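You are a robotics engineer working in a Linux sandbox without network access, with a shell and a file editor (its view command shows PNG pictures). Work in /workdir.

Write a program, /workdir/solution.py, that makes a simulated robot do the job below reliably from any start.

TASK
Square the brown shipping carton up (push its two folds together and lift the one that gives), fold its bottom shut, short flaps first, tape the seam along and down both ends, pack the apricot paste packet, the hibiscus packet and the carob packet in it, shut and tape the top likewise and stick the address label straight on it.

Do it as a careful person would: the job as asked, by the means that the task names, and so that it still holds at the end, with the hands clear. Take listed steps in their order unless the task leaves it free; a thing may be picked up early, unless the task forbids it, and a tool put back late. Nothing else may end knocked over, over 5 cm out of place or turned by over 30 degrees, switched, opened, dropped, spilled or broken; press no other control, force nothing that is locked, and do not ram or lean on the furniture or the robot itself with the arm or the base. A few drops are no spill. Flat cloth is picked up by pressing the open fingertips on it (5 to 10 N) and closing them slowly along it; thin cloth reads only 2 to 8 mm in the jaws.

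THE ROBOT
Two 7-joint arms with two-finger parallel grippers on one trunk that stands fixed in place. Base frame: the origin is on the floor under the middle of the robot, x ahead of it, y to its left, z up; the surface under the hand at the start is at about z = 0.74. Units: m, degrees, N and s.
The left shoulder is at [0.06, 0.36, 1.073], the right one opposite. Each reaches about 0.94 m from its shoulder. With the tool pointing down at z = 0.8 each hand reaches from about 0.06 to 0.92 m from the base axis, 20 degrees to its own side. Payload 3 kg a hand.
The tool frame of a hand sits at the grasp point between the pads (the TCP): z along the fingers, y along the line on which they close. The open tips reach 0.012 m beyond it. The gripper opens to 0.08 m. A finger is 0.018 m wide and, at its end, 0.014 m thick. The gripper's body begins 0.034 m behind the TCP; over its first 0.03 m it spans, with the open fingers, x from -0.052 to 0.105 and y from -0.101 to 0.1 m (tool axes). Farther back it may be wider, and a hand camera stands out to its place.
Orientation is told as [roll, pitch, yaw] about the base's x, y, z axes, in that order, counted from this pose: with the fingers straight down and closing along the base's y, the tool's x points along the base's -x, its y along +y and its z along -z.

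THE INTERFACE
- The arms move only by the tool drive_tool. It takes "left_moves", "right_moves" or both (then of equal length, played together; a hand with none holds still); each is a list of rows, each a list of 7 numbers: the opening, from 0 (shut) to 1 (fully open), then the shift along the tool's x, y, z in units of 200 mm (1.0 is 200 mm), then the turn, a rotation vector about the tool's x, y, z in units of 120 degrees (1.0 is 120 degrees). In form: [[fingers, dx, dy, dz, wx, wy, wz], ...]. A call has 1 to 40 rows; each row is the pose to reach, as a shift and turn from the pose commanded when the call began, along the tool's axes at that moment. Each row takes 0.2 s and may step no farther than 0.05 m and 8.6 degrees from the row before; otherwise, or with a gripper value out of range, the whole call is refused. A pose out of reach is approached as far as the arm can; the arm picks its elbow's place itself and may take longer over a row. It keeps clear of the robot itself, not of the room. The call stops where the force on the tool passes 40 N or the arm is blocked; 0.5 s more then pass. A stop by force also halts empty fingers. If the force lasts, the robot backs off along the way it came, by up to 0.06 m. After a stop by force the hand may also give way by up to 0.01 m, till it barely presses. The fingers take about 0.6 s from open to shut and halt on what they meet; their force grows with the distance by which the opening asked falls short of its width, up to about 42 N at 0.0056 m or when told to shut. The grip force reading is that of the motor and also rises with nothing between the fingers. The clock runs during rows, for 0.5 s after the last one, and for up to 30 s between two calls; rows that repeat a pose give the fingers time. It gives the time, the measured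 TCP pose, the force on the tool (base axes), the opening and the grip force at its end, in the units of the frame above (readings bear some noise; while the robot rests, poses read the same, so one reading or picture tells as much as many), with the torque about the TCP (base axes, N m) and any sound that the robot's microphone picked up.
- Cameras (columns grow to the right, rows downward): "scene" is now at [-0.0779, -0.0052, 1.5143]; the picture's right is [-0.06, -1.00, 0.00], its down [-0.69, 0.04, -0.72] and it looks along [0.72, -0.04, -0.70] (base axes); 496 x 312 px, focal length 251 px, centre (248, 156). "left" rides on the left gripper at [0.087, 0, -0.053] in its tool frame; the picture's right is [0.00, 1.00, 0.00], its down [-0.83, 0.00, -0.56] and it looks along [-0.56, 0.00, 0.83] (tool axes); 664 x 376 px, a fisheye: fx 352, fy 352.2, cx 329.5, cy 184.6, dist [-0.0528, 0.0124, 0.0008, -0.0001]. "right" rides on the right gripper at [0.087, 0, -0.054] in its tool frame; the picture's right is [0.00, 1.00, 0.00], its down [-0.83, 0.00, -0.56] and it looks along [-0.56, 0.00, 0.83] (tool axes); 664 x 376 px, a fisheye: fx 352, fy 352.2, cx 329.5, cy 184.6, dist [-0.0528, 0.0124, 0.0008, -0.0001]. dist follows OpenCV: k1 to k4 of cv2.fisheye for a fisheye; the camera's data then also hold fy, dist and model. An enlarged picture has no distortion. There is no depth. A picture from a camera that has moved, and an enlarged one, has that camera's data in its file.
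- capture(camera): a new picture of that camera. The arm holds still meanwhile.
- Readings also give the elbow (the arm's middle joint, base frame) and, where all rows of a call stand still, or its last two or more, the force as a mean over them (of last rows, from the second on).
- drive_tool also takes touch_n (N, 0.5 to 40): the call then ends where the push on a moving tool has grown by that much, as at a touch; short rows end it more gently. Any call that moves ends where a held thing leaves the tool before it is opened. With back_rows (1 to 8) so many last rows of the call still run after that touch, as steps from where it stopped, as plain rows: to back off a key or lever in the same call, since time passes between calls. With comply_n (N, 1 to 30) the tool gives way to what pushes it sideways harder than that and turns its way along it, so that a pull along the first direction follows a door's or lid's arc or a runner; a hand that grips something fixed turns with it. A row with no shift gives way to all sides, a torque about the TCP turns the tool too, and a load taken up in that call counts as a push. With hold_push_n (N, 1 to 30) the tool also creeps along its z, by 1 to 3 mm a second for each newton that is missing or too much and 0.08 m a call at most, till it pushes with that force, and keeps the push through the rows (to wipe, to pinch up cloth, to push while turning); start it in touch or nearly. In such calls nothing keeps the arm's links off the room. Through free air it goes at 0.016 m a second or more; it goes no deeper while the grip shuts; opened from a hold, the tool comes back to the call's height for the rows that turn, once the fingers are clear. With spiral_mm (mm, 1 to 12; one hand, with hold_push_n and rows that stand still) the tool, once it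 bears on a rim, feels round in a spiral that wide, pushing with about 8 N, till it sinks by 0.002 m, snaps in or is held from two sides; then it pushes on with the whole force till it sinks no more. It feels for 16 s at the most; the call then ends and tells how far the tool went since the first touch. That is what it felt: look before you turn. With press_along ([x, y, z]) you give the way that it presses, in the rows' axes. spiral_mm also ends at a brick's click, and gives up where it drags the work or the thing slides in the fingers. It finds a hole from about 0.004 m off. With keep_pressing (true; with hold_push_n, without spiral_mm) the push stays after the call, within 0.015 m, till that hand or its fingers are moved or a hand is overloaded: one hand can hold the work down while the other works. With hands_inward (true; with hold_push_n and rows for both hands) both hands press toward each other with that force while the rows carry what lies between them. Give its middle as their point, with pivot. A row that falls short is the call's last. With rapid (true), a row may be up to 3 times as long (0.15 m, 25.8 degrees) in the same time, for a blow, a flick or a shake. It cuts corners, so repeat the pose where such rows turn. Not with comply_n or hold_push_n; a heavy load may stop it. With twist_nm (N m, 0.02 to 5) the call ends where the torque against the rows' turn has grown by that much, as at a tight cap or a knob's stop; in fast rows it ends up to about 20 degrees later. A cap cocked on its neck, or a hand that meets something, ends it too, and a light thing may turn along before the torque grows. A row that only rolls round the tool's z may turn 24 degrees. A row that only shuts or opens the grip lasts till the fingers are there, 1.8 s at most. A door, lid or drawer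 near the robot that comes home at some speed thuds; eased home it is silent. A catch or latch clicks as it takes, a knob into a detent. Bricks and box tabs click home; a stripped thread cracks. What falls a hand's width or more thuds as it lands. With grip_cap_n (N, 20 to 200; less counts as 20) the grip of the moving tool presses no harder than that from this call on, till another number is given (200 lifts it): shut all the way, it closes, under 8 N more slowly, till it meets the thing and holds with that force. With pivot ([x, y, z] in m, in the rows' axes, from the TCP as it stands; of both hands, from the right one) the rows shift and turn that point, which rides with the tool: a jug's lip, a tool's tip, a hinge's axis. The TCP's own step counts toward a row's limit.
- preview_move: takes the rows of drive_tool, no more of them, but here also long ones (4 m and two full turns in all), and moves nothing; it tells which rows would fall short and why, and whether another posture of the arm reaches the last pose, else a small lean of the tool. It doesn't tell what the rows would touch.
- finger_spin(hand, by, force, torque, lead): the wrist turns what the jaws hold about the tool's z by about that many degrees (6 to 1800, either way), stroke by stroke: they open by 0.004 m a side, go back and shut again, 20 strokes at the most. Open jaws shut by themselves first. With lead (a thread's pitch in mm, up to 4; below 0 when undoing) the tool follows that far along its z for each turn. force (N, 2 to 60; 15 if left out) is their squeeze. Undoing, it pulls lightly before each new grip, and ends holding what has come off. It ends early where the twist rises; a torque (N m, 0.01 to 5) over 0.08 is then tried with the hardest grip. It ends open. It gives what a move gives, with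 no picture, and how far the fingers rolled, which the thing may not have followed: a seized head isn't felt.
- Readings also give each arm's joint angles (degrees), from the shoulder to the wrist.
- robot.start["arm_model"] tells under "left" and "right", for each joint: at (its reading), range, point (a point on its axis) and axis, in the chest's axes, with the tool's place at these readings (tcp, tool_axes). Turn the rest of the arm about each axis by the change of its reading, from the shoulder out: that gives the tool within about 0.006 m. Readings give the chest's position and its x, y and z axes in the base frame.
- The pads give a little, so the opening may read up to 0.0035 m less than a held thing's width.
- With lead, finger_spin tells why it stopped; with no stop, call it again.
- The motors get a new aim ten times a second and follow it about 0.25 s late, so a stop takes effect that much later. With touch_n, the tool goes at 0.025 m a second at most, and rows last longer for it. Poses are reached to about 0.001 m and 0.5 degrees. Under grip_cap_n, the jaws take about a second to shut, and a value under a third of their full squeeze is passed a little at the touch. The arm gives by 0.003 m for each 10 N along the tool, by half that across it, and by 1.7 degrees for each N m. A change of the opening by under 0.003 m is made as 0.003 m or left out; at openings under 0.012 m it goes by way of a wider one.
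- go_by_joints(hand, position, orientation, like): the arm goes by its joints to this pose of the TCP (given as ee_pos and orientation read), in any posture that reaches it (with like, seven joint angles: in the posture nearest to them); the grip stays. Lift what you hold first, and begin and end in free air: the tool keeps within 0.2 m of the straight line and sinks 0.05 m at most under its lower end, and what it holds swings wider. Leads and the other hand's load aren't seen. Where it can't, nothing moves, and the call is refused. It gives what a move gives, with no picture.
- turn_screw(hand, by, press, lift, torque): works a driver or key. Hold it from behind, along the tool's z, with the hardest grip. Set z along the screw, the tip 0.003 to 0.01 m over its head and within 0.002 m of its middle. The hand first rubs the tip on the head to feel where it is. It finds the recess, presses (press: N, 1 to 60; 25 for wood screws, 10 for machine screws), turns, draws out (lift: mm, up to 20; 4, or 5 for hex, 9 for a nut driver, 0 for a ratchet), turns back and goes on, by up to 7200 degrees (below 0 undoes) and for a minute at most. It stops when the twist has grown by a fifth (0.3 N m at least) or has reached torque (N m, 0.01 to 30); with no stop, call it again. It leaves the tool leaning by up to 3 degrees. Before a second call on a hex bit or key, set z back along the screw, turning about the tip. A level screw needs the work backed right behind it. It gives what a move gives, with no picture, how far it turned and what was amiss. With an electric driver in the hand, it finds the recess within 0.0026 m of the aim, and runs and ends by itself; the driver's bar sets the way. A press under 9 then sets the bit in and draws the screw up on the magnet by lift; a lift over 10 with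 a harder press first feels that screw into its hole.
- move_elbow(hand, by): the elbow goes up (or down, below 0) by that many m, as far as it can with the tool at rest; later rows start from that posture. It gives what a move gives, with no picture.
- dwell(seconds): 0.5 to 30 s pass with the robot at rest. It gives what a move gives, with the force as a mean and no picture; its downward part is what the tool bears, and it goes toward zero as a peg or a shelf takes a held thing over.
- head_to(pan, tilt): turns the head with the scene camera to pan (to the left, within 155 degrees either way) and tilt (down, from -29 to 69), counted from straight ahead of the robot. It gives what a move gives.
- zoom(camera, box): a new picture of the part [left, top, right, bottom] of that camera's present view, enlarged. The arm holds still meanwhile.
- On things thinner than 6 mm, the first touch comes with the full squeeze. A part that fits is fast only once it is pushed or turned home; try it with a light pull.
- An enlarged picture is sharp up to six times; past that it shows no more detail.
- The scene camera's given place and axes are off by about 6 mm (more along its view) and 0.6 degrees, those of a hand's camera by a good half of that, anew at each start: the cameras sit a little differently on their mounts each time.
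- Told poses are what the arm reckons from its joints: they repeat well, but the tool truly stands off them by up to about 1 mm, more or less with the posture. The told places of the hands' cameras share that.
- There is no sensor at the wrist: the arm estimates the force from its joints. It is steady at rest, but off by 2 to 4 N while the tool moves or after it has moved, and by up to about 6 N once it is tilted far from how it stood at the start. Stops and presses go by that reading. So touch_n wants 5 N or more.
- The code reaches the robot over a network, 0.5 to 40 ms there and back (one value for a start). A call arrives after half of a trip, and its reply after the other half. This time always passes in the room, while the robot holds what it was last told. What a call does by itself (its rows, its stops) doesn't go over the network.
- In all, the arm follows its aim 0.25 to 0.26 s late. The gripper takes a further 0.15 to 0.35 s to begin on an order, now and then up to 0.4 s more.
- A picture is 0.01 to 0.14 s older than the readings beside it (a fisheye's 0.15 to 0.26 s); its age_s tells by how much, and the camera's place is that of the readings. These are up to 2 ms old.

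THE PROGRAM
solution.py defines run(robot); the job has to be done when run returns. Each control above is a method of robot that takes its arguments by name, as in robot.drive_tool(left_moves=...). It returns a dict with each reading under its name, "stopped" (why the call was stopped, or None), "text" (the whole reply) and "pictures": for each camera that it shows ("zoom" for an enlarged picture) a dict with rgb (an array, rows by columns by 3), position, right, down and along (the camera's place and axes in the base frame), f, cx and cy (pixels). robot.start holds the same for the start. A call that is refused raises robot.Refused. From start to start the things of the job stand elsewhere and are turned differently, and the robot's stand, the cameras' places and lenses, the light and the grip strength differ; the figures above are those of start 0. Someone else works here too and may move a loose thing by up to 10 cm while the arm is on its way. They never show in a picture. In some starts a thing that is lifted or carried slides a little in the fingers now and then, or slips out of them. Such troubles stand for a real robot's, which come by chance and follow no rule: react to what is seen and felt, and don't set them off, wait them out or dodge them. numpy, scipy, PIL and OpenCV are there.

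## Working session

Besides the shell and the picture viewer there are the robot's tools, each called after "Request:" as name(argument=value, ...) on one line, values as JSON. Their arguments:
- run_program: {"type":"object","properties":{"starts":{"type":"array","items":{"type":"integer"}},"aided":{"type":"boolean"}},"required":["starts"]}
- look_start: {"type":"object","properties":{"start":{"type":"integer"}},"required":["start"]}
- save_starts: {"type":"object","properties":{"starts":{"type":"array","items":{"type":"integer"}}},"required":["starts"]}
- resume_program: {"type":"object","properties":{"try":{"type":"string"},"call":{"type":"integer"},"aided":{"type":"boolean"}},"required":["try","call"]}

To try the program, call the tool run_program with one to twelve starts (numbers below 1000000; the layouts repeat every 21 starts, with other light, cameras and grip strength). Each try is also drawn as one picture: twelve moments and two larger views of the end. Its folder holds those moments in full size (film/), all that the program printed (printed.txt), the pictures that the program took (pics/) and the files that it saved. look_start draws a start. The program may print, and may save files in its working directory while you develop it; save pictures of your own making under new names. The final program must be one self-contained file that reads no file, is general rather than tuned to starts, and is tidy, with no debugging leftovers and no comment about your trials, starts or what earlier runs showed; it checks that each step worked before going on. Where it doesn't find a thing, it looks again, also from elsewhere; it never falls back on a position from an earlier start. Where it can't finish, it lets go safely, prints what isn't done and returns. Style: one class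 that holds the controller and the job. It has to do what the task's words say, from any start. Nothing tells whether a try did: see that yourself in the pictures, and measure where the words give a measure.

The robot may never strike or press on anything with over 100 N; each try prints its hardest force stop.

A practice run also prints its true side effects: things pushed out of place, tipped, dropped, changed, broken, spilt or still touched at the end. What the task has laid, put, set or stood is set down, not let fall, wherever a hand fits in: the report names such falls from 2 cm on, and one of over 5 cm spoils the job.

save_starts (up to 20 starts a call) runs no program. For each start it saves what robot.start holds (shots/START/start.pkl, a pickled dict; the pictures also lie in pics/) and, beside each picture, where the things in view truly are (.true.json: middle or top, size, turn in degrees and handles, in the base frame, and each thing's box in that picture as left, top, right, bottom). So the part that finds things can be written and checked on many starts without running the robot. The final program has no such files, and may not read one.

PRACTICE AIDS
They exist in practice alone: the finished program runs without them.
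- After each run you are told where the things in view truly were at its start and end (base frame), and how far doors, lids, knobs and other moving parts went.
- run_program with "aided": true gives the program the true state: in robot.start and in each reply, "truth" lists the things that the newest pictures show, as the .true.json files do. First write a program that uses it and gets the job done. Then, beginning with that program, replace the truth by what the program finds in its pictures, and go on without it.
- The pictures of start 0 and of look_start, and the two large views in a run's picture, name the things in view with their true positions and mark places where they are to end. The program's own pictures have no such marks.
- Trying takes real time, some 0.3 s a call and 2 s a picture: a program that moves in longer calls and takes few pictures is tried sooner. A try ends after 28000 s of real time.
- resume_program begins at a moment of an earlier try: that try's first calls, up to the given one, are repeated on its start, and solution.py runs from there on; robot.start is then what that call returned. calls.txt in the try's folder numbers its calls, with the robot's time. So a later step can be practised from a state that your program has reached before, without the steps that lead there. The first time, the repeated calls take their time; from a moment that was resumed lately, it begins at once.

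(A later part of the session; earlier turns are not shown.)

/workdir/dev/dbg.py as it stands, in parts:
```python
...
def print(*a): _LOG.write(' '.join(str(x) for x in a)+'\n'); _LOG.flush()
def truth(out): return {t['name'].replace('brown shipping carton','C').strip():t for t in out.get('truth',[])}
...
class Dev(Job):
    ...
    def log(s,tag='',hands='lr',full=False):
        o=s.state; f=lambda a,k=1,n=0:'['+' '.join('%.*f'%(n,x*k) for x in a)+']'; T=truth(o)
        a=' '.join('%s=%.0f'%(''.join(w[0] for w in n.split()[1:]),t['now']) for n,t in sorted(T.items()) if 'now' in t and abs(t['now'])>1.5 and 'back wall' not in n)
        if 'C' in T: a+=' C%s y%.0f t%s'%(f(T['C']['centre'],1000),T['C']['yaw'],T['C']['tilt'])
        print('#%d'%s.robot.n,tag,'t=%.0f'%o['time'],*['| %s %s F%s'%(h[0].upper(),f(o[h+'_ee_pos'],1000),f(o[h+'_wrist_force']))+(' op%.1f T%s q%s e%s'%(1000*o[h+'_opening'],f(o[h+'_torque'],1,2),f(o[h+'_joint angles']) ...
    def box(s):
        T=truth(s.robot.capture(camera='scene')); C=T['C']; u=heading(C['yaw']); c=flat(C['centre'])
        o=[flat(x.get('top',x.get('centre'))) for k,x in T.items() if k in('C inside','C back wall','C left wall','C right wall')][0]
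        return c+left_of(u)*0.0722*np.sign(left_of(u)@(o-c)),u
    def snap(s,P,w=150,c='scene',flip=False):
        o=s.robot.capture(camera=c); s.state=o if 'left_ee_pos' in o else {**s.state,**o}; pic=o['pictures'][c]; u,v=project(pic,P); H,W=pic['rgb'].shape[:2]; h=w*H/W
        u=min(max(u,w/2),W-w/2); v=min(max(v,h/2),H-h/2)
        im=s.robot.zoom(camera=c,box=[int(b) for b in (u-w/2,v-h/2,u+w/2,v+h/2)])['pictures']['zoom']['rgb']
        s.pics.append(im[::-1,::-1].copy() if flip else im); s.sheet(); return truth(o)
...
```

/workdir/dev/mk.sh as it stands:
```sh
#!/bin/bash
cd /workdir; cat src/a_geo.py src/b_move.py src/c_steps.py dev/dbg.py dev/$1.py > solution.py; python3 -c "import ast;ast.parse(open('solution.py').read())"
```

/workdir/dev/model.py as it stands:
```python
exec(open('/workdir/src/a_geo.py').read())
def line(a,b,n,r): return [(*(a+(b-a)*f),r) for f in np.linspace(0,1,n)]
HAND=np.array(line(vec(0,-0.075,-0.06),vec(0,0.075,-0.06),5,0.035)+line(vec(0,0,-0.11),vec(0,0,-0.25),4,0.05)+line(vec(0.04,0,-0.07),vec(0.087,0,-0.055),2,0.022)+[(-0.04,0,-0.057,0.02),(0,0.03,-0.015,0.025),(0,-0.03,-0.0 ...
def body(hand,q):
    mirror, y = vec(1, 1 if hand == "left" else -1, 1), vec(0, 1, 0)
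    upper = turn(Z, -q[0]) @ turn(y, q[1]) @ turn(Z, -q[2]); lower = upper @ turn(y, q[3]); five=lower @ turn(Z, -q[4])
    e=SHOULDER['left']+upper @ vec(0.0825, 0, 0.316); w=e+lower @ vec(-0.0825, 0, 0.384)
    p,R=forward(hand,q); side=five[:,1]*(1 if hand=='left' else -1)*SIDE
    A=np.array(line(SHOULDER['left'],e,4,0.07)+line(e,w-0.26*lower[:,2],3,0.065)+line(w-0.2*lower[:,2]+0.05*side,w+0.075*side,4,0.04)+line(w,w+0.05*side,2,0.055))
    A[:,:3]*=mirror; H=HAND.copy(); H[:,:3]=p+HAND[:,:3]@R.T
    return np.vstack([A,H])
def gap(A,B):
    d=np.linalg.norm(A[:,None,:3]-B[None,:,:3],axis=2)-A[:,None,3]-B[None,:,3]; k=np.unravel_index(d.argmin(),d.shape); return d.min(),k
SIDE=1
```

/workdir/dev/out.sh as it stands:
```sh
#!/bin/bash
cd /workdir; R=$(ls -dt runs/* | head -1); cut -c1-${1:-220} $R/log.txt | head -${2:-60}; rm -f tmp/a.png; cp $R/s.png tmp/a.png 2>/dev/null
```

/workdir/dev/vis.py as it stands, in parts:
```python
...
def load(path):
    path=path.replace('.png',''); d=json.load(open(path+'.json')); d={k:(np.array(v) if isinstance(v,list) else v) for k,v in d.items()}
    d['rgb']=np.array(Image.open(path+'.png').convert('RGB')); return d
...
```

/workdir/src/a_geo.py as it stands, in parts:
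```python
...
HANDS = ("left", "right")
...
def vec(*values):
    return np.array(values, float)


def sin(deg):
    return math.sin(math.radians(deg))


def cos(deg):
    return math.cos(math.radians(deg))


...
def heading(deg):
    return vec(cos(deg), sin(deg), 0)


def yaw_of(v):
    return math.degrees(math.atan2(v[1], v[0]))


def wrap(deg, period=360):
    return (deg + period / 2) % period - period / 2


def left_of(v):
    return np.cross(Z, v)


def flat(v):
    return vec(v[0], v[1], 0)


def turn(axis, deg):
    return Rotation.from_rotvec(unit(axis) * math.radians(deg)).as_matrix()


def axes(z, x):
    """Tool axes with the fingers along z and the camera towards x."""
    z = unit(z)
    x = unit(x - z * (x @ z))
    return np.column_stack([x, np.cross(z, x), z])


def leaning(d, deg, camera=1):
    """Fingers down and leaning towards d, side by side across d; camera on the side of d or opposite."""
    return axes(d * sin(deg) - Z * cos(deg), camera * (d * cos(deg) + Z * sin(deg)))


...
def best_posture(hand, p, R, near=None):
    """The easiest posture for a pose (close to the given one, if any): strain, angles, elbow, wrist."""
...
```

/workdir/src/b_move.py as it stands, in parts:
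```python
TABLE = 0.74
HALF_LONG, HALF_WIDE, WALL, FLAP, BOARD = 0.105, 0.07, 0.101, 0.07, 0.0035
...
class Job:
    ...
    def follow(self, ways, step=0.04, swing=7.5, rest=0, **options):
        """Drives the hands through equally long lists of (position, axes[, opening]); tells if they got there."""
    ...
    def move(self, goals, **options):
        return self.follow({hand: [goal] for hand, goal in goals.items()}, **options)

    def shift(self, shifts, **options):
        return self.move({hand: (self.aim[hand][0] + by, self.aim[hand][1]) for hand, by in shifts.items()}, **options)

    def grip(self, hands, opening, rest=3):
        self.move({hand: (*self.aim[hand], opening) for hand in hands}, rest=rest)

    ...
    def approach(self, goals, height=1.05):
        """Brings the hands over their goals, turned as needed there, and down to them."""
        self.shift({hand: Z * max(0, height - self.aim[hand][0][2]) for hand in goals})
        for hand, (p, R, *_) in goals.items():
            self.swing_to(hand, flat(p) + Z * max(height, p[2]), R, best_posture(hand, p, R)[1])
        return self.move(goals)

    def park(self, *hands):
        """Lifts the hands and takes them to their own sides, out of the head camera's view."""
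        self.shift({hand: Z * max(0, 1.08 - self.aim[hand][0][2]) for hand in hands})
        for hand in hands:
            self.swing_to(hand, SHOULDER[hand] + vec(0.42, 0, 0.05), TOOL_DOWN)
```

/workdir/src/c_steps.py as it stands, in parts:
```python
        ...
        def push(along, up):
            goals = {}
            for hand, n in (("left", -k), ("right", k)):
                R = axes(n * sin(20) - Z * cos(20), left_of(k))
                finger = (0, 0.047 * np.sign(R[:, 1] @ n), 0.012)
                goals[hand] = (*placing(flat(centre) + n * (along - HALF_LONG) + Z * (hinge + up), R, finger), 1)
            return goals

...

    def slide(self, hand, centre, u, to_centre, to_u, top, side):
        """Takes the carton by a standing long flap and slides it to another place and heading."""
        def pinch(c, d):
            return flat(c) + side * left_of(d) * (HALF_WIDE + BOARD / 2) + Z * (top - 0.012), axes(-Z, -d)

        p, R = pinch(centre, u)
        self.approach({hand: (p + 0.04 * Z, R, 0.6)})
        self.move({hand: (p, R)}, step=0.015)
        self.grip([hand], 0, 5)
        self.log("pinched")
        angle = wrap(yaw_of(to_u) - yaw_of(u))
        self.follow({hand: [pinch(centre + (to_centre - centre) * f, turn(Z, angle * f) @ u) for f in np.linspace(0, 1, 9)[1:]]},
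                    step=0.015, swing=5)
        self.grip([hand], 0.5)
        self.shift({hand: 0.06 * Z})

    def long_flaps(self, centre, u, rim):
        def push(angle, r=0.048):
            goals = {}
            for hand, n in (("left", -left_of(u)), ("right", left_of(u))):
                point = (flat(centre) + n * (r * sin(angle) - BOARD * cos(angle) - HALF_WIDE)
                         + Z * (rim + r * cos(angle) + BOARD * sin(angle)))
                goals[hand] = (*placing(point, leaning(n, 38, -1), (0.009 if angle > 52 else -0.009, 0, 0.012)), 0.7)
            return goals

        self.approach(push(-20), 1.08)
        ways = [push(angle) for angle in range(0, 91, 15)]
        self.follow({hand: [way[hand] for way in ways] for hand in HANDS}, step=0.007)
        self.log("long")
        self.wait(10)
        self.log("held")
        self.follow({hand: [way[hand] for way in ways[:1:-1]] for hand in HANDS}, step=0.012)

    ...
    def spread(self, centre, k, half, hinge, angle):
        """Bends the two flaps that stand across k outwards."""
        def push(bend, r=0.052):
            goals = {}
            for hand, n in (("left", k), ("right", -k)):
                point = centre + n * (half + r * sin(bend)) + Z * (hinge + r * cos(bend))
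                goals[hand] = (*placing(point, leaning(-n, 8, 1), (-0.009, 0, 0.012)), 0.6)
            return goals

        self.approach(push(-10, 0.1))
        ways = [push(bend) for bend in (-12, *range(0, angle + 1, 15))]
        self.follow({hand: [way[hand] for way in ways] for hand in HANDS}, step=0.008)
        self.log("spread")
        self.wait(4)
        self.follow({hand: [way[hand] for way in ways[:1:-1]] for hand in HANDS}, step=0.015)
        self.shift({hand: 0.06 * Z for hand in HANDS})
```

View /workdir/tmp/a.png

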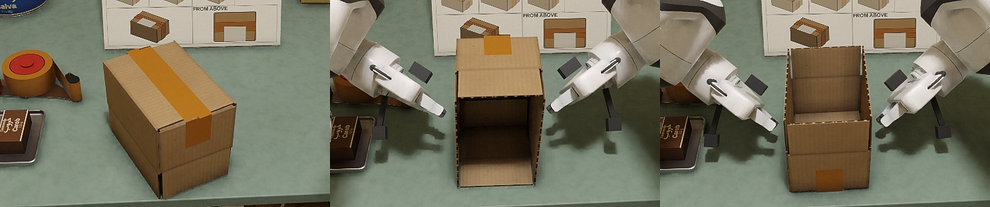

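```bash
cd /workdir && python3 - <<'EOF'
s=open('src/c_steps.py').read()
s=s.replace("leaning(-n, 8, 1), (-0.009, 0, 0.012)), 0.6)","leaning(-n, 22, -1), (0.009, 0, 0.012)), 0.6)").replace("self.approach(push(-10, 0.1))","self.approach({hand: (p + 0.05 * Z, R, jaws) for hand, (p, R, jaws) in push(-16).items()})").replace("for bend in (-12, *range(0, angle + 1, 15))","for bend in (-16, *range(0, angle + 1, 15))")
s=s.replace("ways[:1:-1]] for hand in HANDS}, step=0.015)\n        self.shift({hand: 0.06 * Z for hand in HANDS})","ways[:1:-1]] for hand in HANDS}, step=0.015)\n        self.shift({hand: 0.08 * Z for hand in HANDS})")
a=s.index("    def slide"); b=s.index("    def long_flaps")
s=s[:a]+'''    def slide(self, hand, centre, out, half, hinge, bend, to_centre, angle):
        """Takes the carton by the flap on its side towards out and slides it to another place, turning it by angle."""
        def pinch(f, camera):
            n = turn(Z, angle * f) @ out
            up = Z * cos(bend) + n * sin(bend)
            p = flat(centre + (to_centre - centre) * f) + n * (half + BOARD / 2) + Z * hinge + up * (FLAP - 0.014)
            return p, axes(-up, camera * left_of(n))

        camera = min((1, -1), key=lambda c: sum(best_posture(hand, *pinch(f, c))[0] for f in (0, 0.5, 1)))
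        p, R = pinch(0, camera)
        self.approach({hand: (p - 0.045 * R[:, 2], R, 0.6)})
        self.move({hand: (p, R)}, step=0.015)
        self.grip([hand], 0, 5)
        self.log("pinched")
        self.follow({hand: [pinch(f, camera) for f in np.linspace(0, 1, 9)[1:]]}, step=0.015, swing=5)
        self.grip([hand], 0.5)
        self.shift({hand: -0.06 * self.aim[hand][1][:, 2]})

'''+s[b:]
s+='''
    def pack(self, top, along, centre, u, place, roll, height):
        R = leaning(along, 20)
        p = top - 0.006 * Z
        self.approach({"left": (p + 0.05 * Z, R, 0.85)}, 0.98)
        self.move({"left": (p, R)}, step=0.012)
        self.move({"left": (p, R, 0)}, rest=5, grip_cap_n=20)
        self.log("packet", "l", True)
        across = -left_of(u)
        R = turn(across, roll) @ leaning(across, 20)
        goal = centre + place * u + 0.008 * across + (TABLE + height) * Z
        self.follow({"left": [(flat(p) + Z * 1.0, self.aim["left"][1]), (flat(goal) + Z * 1.0, R), (goal + 0.08 * Z, R)]})
        self.move({"left": (goal, R)}, step=0.008)
        self.log("in", "l", True)
        self.grip(["left"], 0.76, 4)
        self.shift({"left": 0.05 * Z}, step=0.015)
        self.shift({"left": 0.14 * Z})
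'''
open('src/c_steps.py','w').write(s)
EOF
cat > dev/f7.py <<'EOF'
def run(robot):
    j=Dev(robot); j.robot.n=207; j.jaws={h:0.6 for h in HANDS}
    c,u=j.box(); t=u*np.sign(u[0]); rim=TABLE+WALL+BOARD
    j.shift({'left':0.25*Z+0.06*left_of(t),'right':0.25*Z-0.06*left_of(t)})
    j.spread(c,left_of(t),HALF_WIDE,rim,75); j.snap(c+rim*Z); j.log('long spread')
    j.park('right'); c,u=j.box(); t=u*np.sign(u[0]); to=vec(0.69,-0.03,0)
    j.slide('left',c,-t,HALF_LONG,rim-BOARD,0,to,-90-yaw_of(t)); j.log('slid'); j.shift({'left':vec(0,0.1,0.1)})
    c,u=j.box(); u=u*np.sign(u[1]); print(c,u)
    j.spread(c,u,HALF_LONG,rim-BOARD,90); j.snap(c+rim*Z); j.log('short spread'); j.park('right','left')
    c,u=j.box(); u=u*np.sign(u[1]); T=truth(robot.capture(camera='scene')); print(c,u)
    for name,place,roll,h in (('apricot paste packet',-0.056,-25,0.06),('hibiscus packet',-0.006,0,0.074),('carob packet',0.058,25,0.068)):
        P=T[name]; j.pack(vec(*P['centre'][:2],P['foot_top_z'][1]),heading(P['yaw']),c,u,place,roll,h)
        X=j.snap(c+rim*Z,110); print(X.get(name)); j.log('packed','l')
EOF
dev/mk.sh f7; sed -n 205,210p runs/029_start0/calls.txt; python3 -c "
exec(open('src/a_geo.py').read())
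u=heading(90); ac=-left_of(u); print(ac, (turn(ac,25)@leaning(ac,20))[:,2])"
```

```text
205 364.8 s drive_tool
206 366.2 s drive_tool
207 367.9 s drive_tool
208 367.9 s capture
209 368.0 s zoom
210 368.2 s capture
[ 1.000000e+00 -6.123234e-17 -0.000000e+00] [ 0.34202014  0.39713126 -0.85165074]
```

Request:
resume_program(try="029_start0", call=207, aided=true)

```text
start 0: the program ran to its end; ended at 510 s after 77 calls; force stops 0; side effects: hibiscus packet was let fall 2 cm into its place; picture: runs/030_start0/film.png
truly, at the start (base frame, m): brown shipping carton middle [0.688, 0.038, 0.742], turned -85.0 degrees; apricot paste packet middle [0.73, 0.441, 0.759], turned -1.0 degrees; brown shipping carton inside top [0.643, 0.034, 0.813], turned -85.0 degrees; hibiscus packet middle [0.729, 0.356, 0.764], turned -1.0 degrees; carob packet middle [0.727, 0.271, 0.762], turned -1.0 degrees; address label middle [0.637, -0.451, 0.815], turned -73.0 degrees; brown shipping carton back wall middle [0.7, -0.102, 0.751], turned to 178.0 degrees (shut 90.0, open 0.0); brown shipping carton back bottom flap middle [0.614, -0.109, 0.751], turned to 0.0 degrees (shut 90.0, open 0.0); brown shipping carton back top flap middle [0.786, -0.094, 0.751], turned to 0.0 degrees (shut 90.0, open 0.0); packet tray middle [0.729, 0.356, 0.746], turned -91.0 degrees; brown shipping carton front bottom flap middle [0.602, 0.03, 0.742], turned to 0.0 degrees (shut 90.0, open 0.0); brown shipping carton left wall middle [0.685, 0.073, 0.748], turned to 2.0 degrees (shut 90.0, open 0.0); brown shipping carton front top flap middle [0.774, 0.045, 0.742], turned to 0.0 degrees (shut 90.0, open 0.0); brown shipping carton left bottom flap middle [0.603,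 0.066, 0.748], turned to 0.0 degrees (shut 90.0, open 0.0); label feeder middle [0.662, -0.443, 0.777], turned -73.0 degrees; brown shipping carton left top flap middle [0.767, 0.08, 0.748], turned to 0.0 degrees (shut 90.0, open 0.0)
truly, at the end (base frame, m): brown shipping carton middle [0.752, -0.26, 0.792], turned -87.0 degrees; apricot paste packet middle [0.73, 0.444, 0.759], turned 1.0 degrees; brown shipping carton inside top [0.68, -0.264, 0.748], turned -87.0 degrees; hibiscus packet middle [0.694, -0.03, 0.76], turned -4.0 degrees; carob packet middle [0.698, 0.043, 0.758], turned -5.0 degrees; address label middle [0.64, -0.452, 0.815], turned -77.0 degrees; brown shipping carton left top flap middle [0.672, -0.126, 0.85], turned to -72.5 degrees (shut 90.0, open 0.0); brown shipping carton left wall middle [0.675, -0.16, 0.792], turned to 87.5 degrees (shut 90.0, open 0.0); brown shipping carton back top flap middle [0.586, -0.274, 0.871], turned to -38.9 degrees (shut 90.0, open 0.0); brown shipping carton front top flap middle [0.774, -0.259, 0.871], turned to -38.6 degrees (shut 90.0, open 0.0); brown shipping carton right top flap middle [0.688, -0.4, 0.863], turned to -48.7 degrees (shut 90.0, open 0.0); brown shipping carton left bottom flap middle [0.678, -0.195, 0.746], turned to 89.8 degrees (shut 90.0, open 0.0); brown shipping carton back wall middle [0.608, -0.273, 0.793], turned to 92.5 degrees (shut 90.0, open 0.0); brown shipping carton right wall middle [0.685, -0.373, 0.792], turned to 87.5 degrees (shut 90.0, open 0.0); red tape gun middle [0.895, 0.301, 0.769], turned -90.0 degrees; brown shipping carton front bottom flap middle [0.716, -0.262, 0.742], turned to 90.1 degrees (shut 90.0, open 0.0)
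truly, parts that move: brown shipping carton back wall turns from 90 (shut) to 0 (open) degrees: 178 at the start, 92.5 to 178 on the way, 92.5 at the end; brown shipping carton back bottom flap turns from 90 (shut) to 0 (open) degrees: 0 at the start, 0 to 90.3 on the way, 89.9 at the end; brown shipping carton back top flap turns from 90 (shut) to 0 (open) degrees: 0 at the start, -71 to 1.4 on the way, -38.9 at the end; brown shipping carton front bottom flap turns from 90 (shut) to 0 (open) degrees: 0 at the start, 0 to 90.3 on the way, 90.1 at the end; brown shipping carton left wall turns from 90 (shut) to 0 (open) degrees: 2 at the start, 2 to 87.6 on the way, 87.5 at the end; brown shipping carton front top flap turns from 90 (shut) to 0 (open) degrees: 0 at the start, -70.6 to 0.8 on the way, -38.6 at the end; brown shipping carton left bottom flap turns from 90 (shut) to 0 (open) degrees: 0 at the start, 0 to 89.9 on the way, 89.8 at the end; brown shipping carton left top flap turns from 90 (shut) to 0 (open) degrees: 0 at the start, -130.9 to 0.1 on the way, -72.5 at the end
```

```bash
cd /workdir && dev/out.sh 250; tail -1 runs/030_start0/calls.txt
```

```text
#214 spread t=380 | L [700 86 876] F[-4 -2 6] | R [696 -147 876] F[-2 -0 5] | bbf=90 btf=-70 fbf=90 ftf=-70 lw=88 rbf=90 rw=88 C[697 41 792] y-1 t90
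#219 long spread t=387 | L [698 50 989] F[2 0 -1] | R [696 -111 989] F[-1 -0 -1] | bbf=90 btf=-39 fbf=90 ftf=-39 lw=88 rbf=90 rw=88 C[697 41 792] y-1 t90
#227 pinched t=398 | L [589 -30 897] F[1 -0 2] | R [480 -360 1124] F[-0 0 -1] | bbf=90 btf=-39 fbf=90 ftf=-39 lw=88 rbf=90 rw=88 C[698 36 792] y-3 t90
#230 slid t=406 | L [691 76 956] F[2 2 1] | R [480 -360 1124] F[0 -1 -1] | bbf=90 btf=-39 fbf=90 ftf=-39 lw=88 rbf=90 rw=88 C[759 -31 792] y-92 t90
[ 0.68684398 -0.02848026  0.        ] [ 0.0348995   0.99939083 -0.        ]
#237 spread t=420 | L [694 127 857] F[-0 0 3] | R [682 -182 858] F[1 -2 4] | bbf=90 btf=-39 fbf=90 ftf=-39 lbf=90 ltf=-87 lw=88 rbf=90 rtf=-88 rw=88 C[758 -30 792] y-94 t90
#242 short spread t=427 | L [691 87 986] F[1 0 0] | R [683 -143 986] F[-0 -2 -1] | bbf=90 btf=-39 fbf=90 ftf=-39 lbf=90 ltf=-50 lw=88 rbf=90 rtf=-50 rw=88 C[758 -30 792] y-94 t90
[ 0.68597588 -0.02496358  0.        ] [ 0.06975647  0.99756405 -0.        ]
   NOTE 250 drive_tool ['the left forearm leant on something, up to 22 N']
#251 packet t=445 | L [730 442 768] F[0 2 1] op51.9 T[-0.17 0.13 -0.16] q[-15 44 7 110 -8 6 -184] e[33 42 124] | btf=-39 lbf=90 ltf=-50 lw=88 rtf=-50 rw=88 C[758 -30 792] y-94 t90
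   NOTE 252 drive_tool ['stopped in row 5 (left hand): the held thing left the tool; the commanded pose is now the measured one']
#254 in t=462 | L [692 -74 798] F[-0 14 2] op0.0 T[-0.55 0.23 -0.32] q[18 54 19 93 -5 6 -150] e[34 24 119] | bbf=90 btf=-39 fbf=90 ftf=-39 lbf=90 ltf=-98 lw=88 rbf=90 rw=88 C[749 -260 794] y-91 t90
{'name': 'apricot paste packet', 'centre': [0.73, 0.444, 0.759], 'size': [0.112, 0.052, 0.03], 'yaw': 1.0, 'tilt': 0, 'foot_top_z': [0.744, 0.774]}
#259 packed t=468 | L [690 -81 989] F[2 -1 -1] | bbf=90 btf=-39 fbf=90 ftf=-39 lbf=90 ltf=-63 lw=88 rtf=-49 rw=88 C[752 -253 792] y-87 t90
#264 packet t=477 | L [729 357 779] F[-1 2 -0] op51.0 T[-0.26 -0.20 -0.18] q[-0 42 1 112 -0 6 -180] e[33 36 125] | bbf=90 btf=-39 ftf=-39 ltf=-63 rtf=-49 rw=88 C[752 -253 792] y-87 t90
#266 in t=484 | L [694 -30 814] F[0 2 1] op51.0 T[-0.17 0.00 0.04] q[32 47 -0 92 -22 24 -133] e[30 21 123] | bbf=90 btf=-39 fbf=90 ftf=-39 lbf=90 ltf=-89 lw=88 rbf=90 rtf=-49 C[752 -253 792] y-87 t90
{'name': 'hibiscus packet', 'centre': [0.694, -0.03, 0.76], 'size': [0.1, 0.052, 0.04], 'yaw': -4.0, 'tilt': 0, 'foot_top_z': [0.74, 0.78]}
#271 packed t=489 | L [693 -30 1004] F[1 -1 -0] | bbf=90 btf=-39 fbf=90 ftf=-39 lbf=90 ltf=-73 lw=88 rtf=-49 rw=88 C[752 -259 792] y-87 t90
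#276 packet t=499 | L [728 271 774] F[-0 0 0] op49.9 T[-0.09 0.20 -0.04] q[8 43 -1 110 -10 7 -164] e[33 32 125] | bbf=90 btf=-39 ftf=-39 ltf=-73 rtf=-49 rw=88 C[752 -259 792] y-87 t90
#278 in t=505 | L [698 33 809] F[-0 -1 0] op49.9 T[0.00 0.09 -0.13] q[36 48 -5 88 -41 44 -125] e[30 20 122] | bbf=90 btf=-39 fbf=90 ftf=-39 lbf=90 ltf=-73 lw=88 C[752 -260 793] y-87 t90
{'name': 'carob packet', 'centre': [0.698, 0.043, 0.758], 'size': [0.09, 0.05, 0.036], 'yaw': -5.0, 'tilt': 0, 'foot_top_z': [0.74, 0.776]}
#283 packed t=510 | L [698 33 998] F[1 -1 -0] | btf=-39 fbf=90 ftf=-39 lbf=90 ltf=-72 lw=88 rtf=-49 rw=88 C[752 -260 792] y-87 t90
284 510.0 s zoom
```

View /workdir/tmp/a.png

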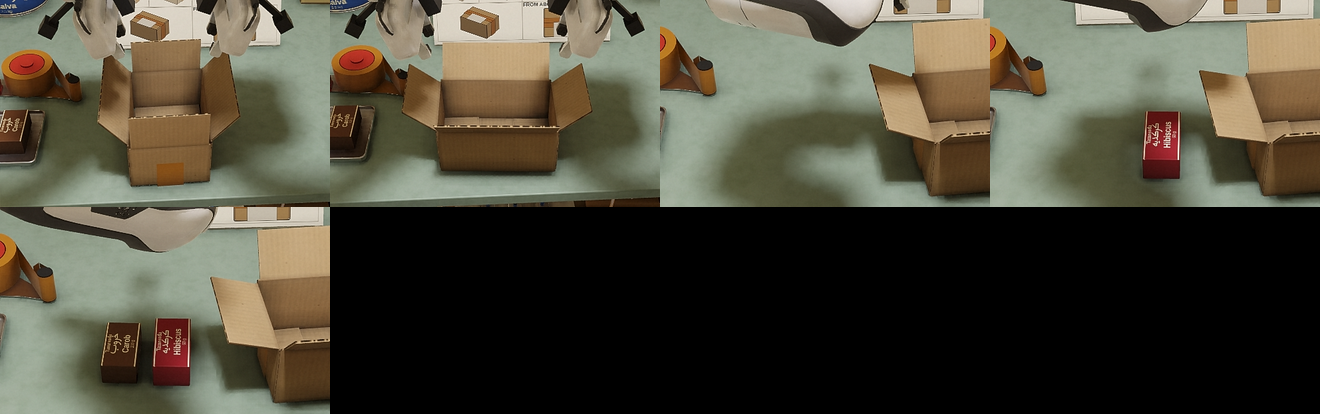

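```bash
cd /workdir && cat dev/vis.py; cat > dev/t12.py <<'EOF'
exec(open('/workdir/dev/model.py').read())
import pickle,sys
from PIL import Image
def project(pic,P):
    d=np.asarray(P,float)-pic['position']; x,y,z=d@pic['right'],d@pic['down'],d@pic['along']
    return np.stack([pic['cx']+pic['f']*x/z,pic['cy']+pic['f']*y/z],-1),z
ims=[]
for n in (0,5):
    s=pickle.load(open(f'shots/{n}/start.pkl','rb')); pic=s['pictures']['scene']; k=1.3
    im=cv2.resize(pic['rgb'],None,fx=k,fy=k,interpolation=cv2.INTER_CUBIC)
    for h in HANDS:
        B=body(h,vec(*s[h+'_joint angles'])); uv,z=project(pic,B[:,:3])
        for (u,v),zz,r in list(zip(uv,z,B[:,3]))[4:]:
            if zz>0.1: cv2.circle(im,(int(u*k),int(v*k)),int(r/zz*pic['f']*k),(255,0,0),1)
    ims.append(im)
Image.fromarray(np.hstack(ims)).save('tmp/a.png')
EOF
python3 dev/t12.py; sed -n 246,254p runs/030_start0/calls.txt
```

```text
import json,glob,os,sys
src=open('/workdir/dev/base.py').read().replace("_LOG=open('log.txt','w')","").replace("def print(*a)","def _p(*a)")
exec(src)
def load(path):
    path=path.replace('.png',''); d=json.load(open(path+'.json')); d={k:(np.array(v) if isinstance(v,list) else v) for k,v in d.items()}
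    d['rgb']=np.array(Image.open(path+'.png').convert('RGB')); return d
def plane(pic,o,a,b_,ra,rb,res,grid=0.01):
    """picture of the plane o + s*a (right) + t*b (up)"""
    s=np.arange(ra[0],ra[1],res); t=np.arange(rb[1],rb[0],-res)
    P=o+s[None,:,None]*a+t[:,None,None]*b_
    uv=project(pic,P).astype(np.float32)
    im=cv2.remap(pic['rgb'],uv[...,0],uv[...,1],cv2.INTER_CUBIC)
    if grid:
        for k in range(int(np.ceil(ra[0]/grid)),int(ra[1]/grid)+1):
            for j in range(int(np.ceil(rb[0]/grid)),int(rb[1]/grid)+1):
                x,y=int(round((k*grid-ra[0])/res)),int(round((rb[1]-j*grid)/res))
                big=k%5==0 and j%5==0
                cv2.circle(im,(x,y),2 if big else 1,(0,255,255) if big else (255,255,255),-1)
                if big: cv2.putText(im,'%d,%d'%(k*grid*1000,j*grid*1000),(x+3,y-3),0,0.35,(0,255,255),1)
    return im
246 433.5 s capture
247 433.6 s capture
248 434.3 s drive_tool
249 439.4 s go_by_joints
250 440.9 s drive_tool
251 442.4 s drive_tool
252 445.2 s drive_tool
253 446.9 s drive_tool
254 455.5 s drive_tool
```

View /workdir/tmp/a.png

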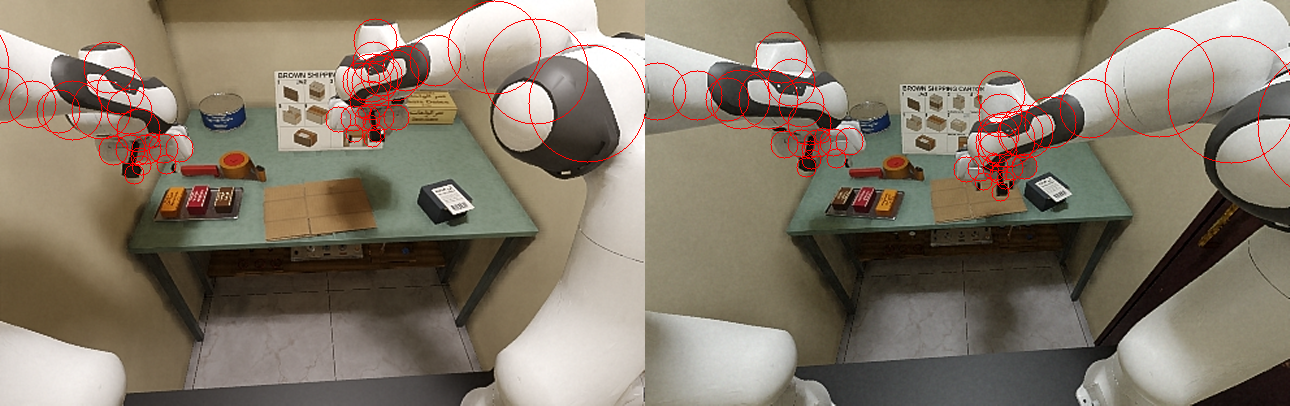

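```bash
cd /workdir && sed -i "s/side=five\[:,1\]\*(1 if hand=='left' else -1)\*SIDE/side=-five[:,1]/" dev/model.py && cat > dev/t13.py <<'EOF'
exec(open('/workdir/dev/model.py').read())
import pickle
def back(pic,u,v,z):
    d=pic['along']+np.array(pic['right'])*(u-pic['cx'])/pic['f']+np.array(pic['down'])*(v-pic['cy'])/pic['f']; return pic['position']+d*(z-pic['position'][2])/d[2]
for n,pts,off in ((0,[(128,250,.74),(537,232,.74),(178,108,.74),(208,292,0),(186,388,0),(457,322,0),(470,385,0)],0),(5,[(787,232,.74),(1133,215,.74),(858,283,0),(833,385,0)],645)):
    pic=pickle.load(open(f'shots/{n}/start.pkl','rb'))['pictures']['scene']
    for u,v,z in pts: print(n,back(pic,(u-off)/1.3,v/1.3,z).round(3))
B=body('left',vec(-15,44,7,110,-8,6,-184)); print((B[:,1]+B[:,3]).round(2), B[:13,:3].round(2))
EOF
python3 dev/t13.py; ls runs/030_start0/film; grep -n "leant" -r runs/030_start0/*.txt | head -3
```

```text
0 [0.554 0.534 0.74 ]
0 [ 0.549 -0.714  0.74 ]
0 [1.424 0.607 0.74 ]
0 [0.853 0.534 0.   ]
0 [0.401 0.54  0.   ]
0 [ 0.615 -0.7    0.   ]
0 [ 0.339 -0.656  0.   ]
5 [0.61  0.575 0.74 ]
5 [ 0.604 -0.666  0.74 ]
5 [0.841 0.57  0.   ]
5 [0.323 0.58  0.   ]
[0.43 0.45 0.47 0.49 0.49 0.5  0.5  0.43 0.42 0.41 0.4  0.49 0.44 0.55
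 0.52 0.48 0.44 0.4  0.49 0.49 0.49 0.49 0.46 0.46 0.46 0.44 0.5 ] [[0.06 0.36 1.07]
 [0.15 0.38 1.13]
 [0.24 0.4  1.19]
 [0.33 0.42 1.24]
 [0.33 0.42 1.24]
 [0.4  0.43 1.21]
 [0.46 0.44 1.17]
 [0.49 0.39 1.12]
 [0.52 0.38 1.06]
 [0.55 0.37 1.  ]
 [0.58 0.36 0.94]
 [0.58 0.44 0.94]
 [0.58 0.39 0.94]]
00_298s.png
01_315s.png
02_354s.png
03_368s.png
04_387s.png
05_407s.png
06_427s.png
07_434s.png
08_462s.png
09_468s.png
10_510s.png
11_510s.png
runs/030_start0/log.txt:9:   NOTE 250 drive_tool ['the left forearm leant on something, up to 22 N']
```

```bash
cd /workdir && cat > dev/t14.py <<'EOF'
exec(open('/workdir/dev/model.py').read())
import pickle,json,glob
from PIL import Image
def project(pic,P):
    d=np.asarray(P,float)-pic['position']; x,y,z=d@pic['right'],d@pic['down'],d@pic['along']
    return np.stack([pic['cx']+pic['f']*x/z,pic['cy']+pic['f']*y/z],-1)
for n in range(21):
    s=pickle.load(open(f'shots/{n}/start.pkl','rb')); pic=s['pictures']['scene']
    T={}
    for f in glob.glob(f'shots/{n}/pics/*.true.json'):
        for t in json.load(open(f))['things']: T[t['name']]=t
    xs=np.arange(-0.2,1.6,0.004); ys=np.arange(-1.1,1.5,0.004); P=np.stack([*np.meshgrid(xs,ys,indexing='ij'),np.full((len(xs),len(ys)),0.74)],-1)
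    uv=project(pic,P).astype(np.float32); im=cv2.remap(pic['rgb'],uv[...,0],uv[...,1],cv2.INTER_LINEAR).astype(float)+1
    g=((im[...,1]/im[...,0]>1.1)&(im[...,1]>=im[...,2]*0.98)&(im[...,1]>40)).astype(np.uint8); g=cv2.morphologyEx(g,cv2.MORPH_OPEN,np.ones((5,5),np.uint8))
    k,lab,st,_=cv2.connectedComponentsWithStats(g); pts=P[lab==1+st[1:,4].argmax()][:,:2]
    best=max((( (lambda d:-(np.percentile(d,30)-np.percentile(d,0.3)))(pts@heading(a)[:2]),a) for a in np.arange(-20,70,0.5)))
    (cx,cy),(w,h),a=cv2.minAreaRect((pts*1000).astype(np.float32)); a=wrap(a-20,90)+20
    f=heading(a)[:2]; l=heading(a+90)[:2]; F,B=np.percentile(pts@f,[0.05,99.9]); Rr,L=np.percentile(pts@l,[0.02,99.98])
    o=''
    for name in ('packet tray','red tape gun','brown shipping carton','label feeder'):
        if name in T: c=np.array(T[name]['centre'][:2]); o+=' %s(%.2f,%.2f,%d)'%(name.split()[-1][:4],c@f-F,L-c@l,wrap(T[name]['yaw']-a+90))
    d=min([L-np.array(t['centre'][:2])@l for k,t in T.items() if k.endswith('packet')]+[9])
    print(n,'yaw %.0f front %.2f left %.2f width %.2f depth %.2f'%(a,F,L,L-Rr,B-F),o,'packet %.3f'%d)
EOF
python3 dev/t14.py
```

```text
0 yaw -3 front 1.03 left 0.47 width 0.14 depth 0.13  tray(-0.32,0.08,1) cart(-0.34,0.40,7) feed(-0.35,0.88,19) packet -0.002
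1 yaw 45 front 0.53 left 0.15 width 0.91 depth 0.83  tray(0.16,0.00,-162) gun(0.38,-0.04,-6) cart(0.16,0.37,99) feed(0.18,0.61,-14) packet -0.081
2 yaw 0 front 0.55 left 0.60 width 0.79 depth 0.86  tray(0.12,0.33,5) gun(0.32,0.25,-3) cart(0.20,0.60,1) feed(0.18,0.95,-24) packet 0.249
3 yaw 0 front 0.56 left 0.36 width 1.08 depth 0.85  tray(0.15,0.07,-6) cart(0.19,0.39,-7) feed(0.16,0.77,24) packet -0.013
4 yaw 47 front 0.52 left 0.23 width 1.02 depth 0.65  tray(0.19,0.03,-5) gun(0.41,0.00,-16) cart(0.18,0.35,-2) packet -0.052
5 yaw -1 front 0.59 left -0.03 width 0.63 depth 0.51  tray(0.13,-0.37,171) cart(0.14,-0.01,6) feed(0.12,0.32,28) packet -0.452
6 yaw -1 front 0.52 left 0.55 width 0.68 depth 0.84  tray(0.15,0.27,6) cart(0.16,0.54,-3) feed(0.14,0.91,-7) packet 0.187
7 yaw -12 front 0.97 left 0.49 width 0.14 depth 0.08  tray(-0.39,-0.00,-159) cart(-0.25,0.34,8) feed(-0.23,0.73,-2) packet -0.082
8 yaw -1 front 0.53 left 0.53 width 1.24 depth 0.82  tray(0.15,0.24,-23) cart(0.16,0.58,26) feed(0.17,0.97,16) packet 0.163
9 yaw -24 front 0.24 left 0.93 width 0.83 depth 0.94  tray(0.26,0.37,14) cart(0.39,0.64,11) feed(0.56,0.92,38) packet 0.285
10 yaw 0 front 0.55 left 0.55 width 1.26 depth 0.86  tray(0.13,0.32,-15) gun(0.36,0.27,-1) cart(0.17,0.66,11) feed(0.16,0.97,8) packet 0.236
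11 yaw 1 front 0.54 left 0.55 width 1.27 depth 0.86  tray(0.18,0.30,172) cart(0.20,0.62,0) feed(0.17,0.96,0) packet 0.220
12 yaw 0 front 0.52 left 0.62 width 1.24 depth 0.83  tray(0.17,0.28,6) cart(0.19,0.63,-20) feed(0.15,0.97,-1) packet 0.191
13 yaw 0 front 0.54 left 0.59 width 1.25 depth 0.84  tray(0.16,0.29,-22) cart(0.21,0.61,0) feed(0.18,0.95,0) packet 0.210
14 yaw 0 front 0.55 left 0.65 width 0.75 depth 0.87  tray(0.15,0.22,171) cart(0.15,0.56,12) feed(0.13,0.95,34) packet 0.131
15 yaw 1 front 0.54 left -0.22 width 0.49 depth 0.56  tray(0.15,-0.55,15) gun(0.36,-0.50,-6) cart(0.16,-0.24,2) feed(0.13,0.21,23) packet -0.628
16 yaw 44 front 0.56 left 0.52 width 0.56 depth 0.71  tray(0.12,0.32,-4) gun(0.32,0.29,1) cart(0.13,0.65,2) packet 0.235
17 yaw -0 front 0.55 left 0.61 width 1.26 depth 0.86  tray(0.13,0.24,23) cart(0.21,0.59,-16) feed(0.17,0.96,0) packet 0.160
18 yaw -14 front 0.63 left 0.73 width 1.17 depth 0.66  tray(-0.04,0.24,-154) gun(0.15,0.13,15) cart(0.07,0.50,0) feed(0.10,0.88,-12) packet 0.161
19 yaw -1 front 0.54 left 0.55 width 0.77 depth 0.83  tray(0.16,0.25,1) cart(0.20,0.60,1) feed(0.18,0.94,1) packet 0.167
20 yaw 0 front 0.53 left 0.53 width 1.26 depth 0.84  tray(0.18,0.26,0) gun(0.37,0.25,0) cart(0.21,0.60,0) feed(0.18,0.95,0) packet 0.173
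```

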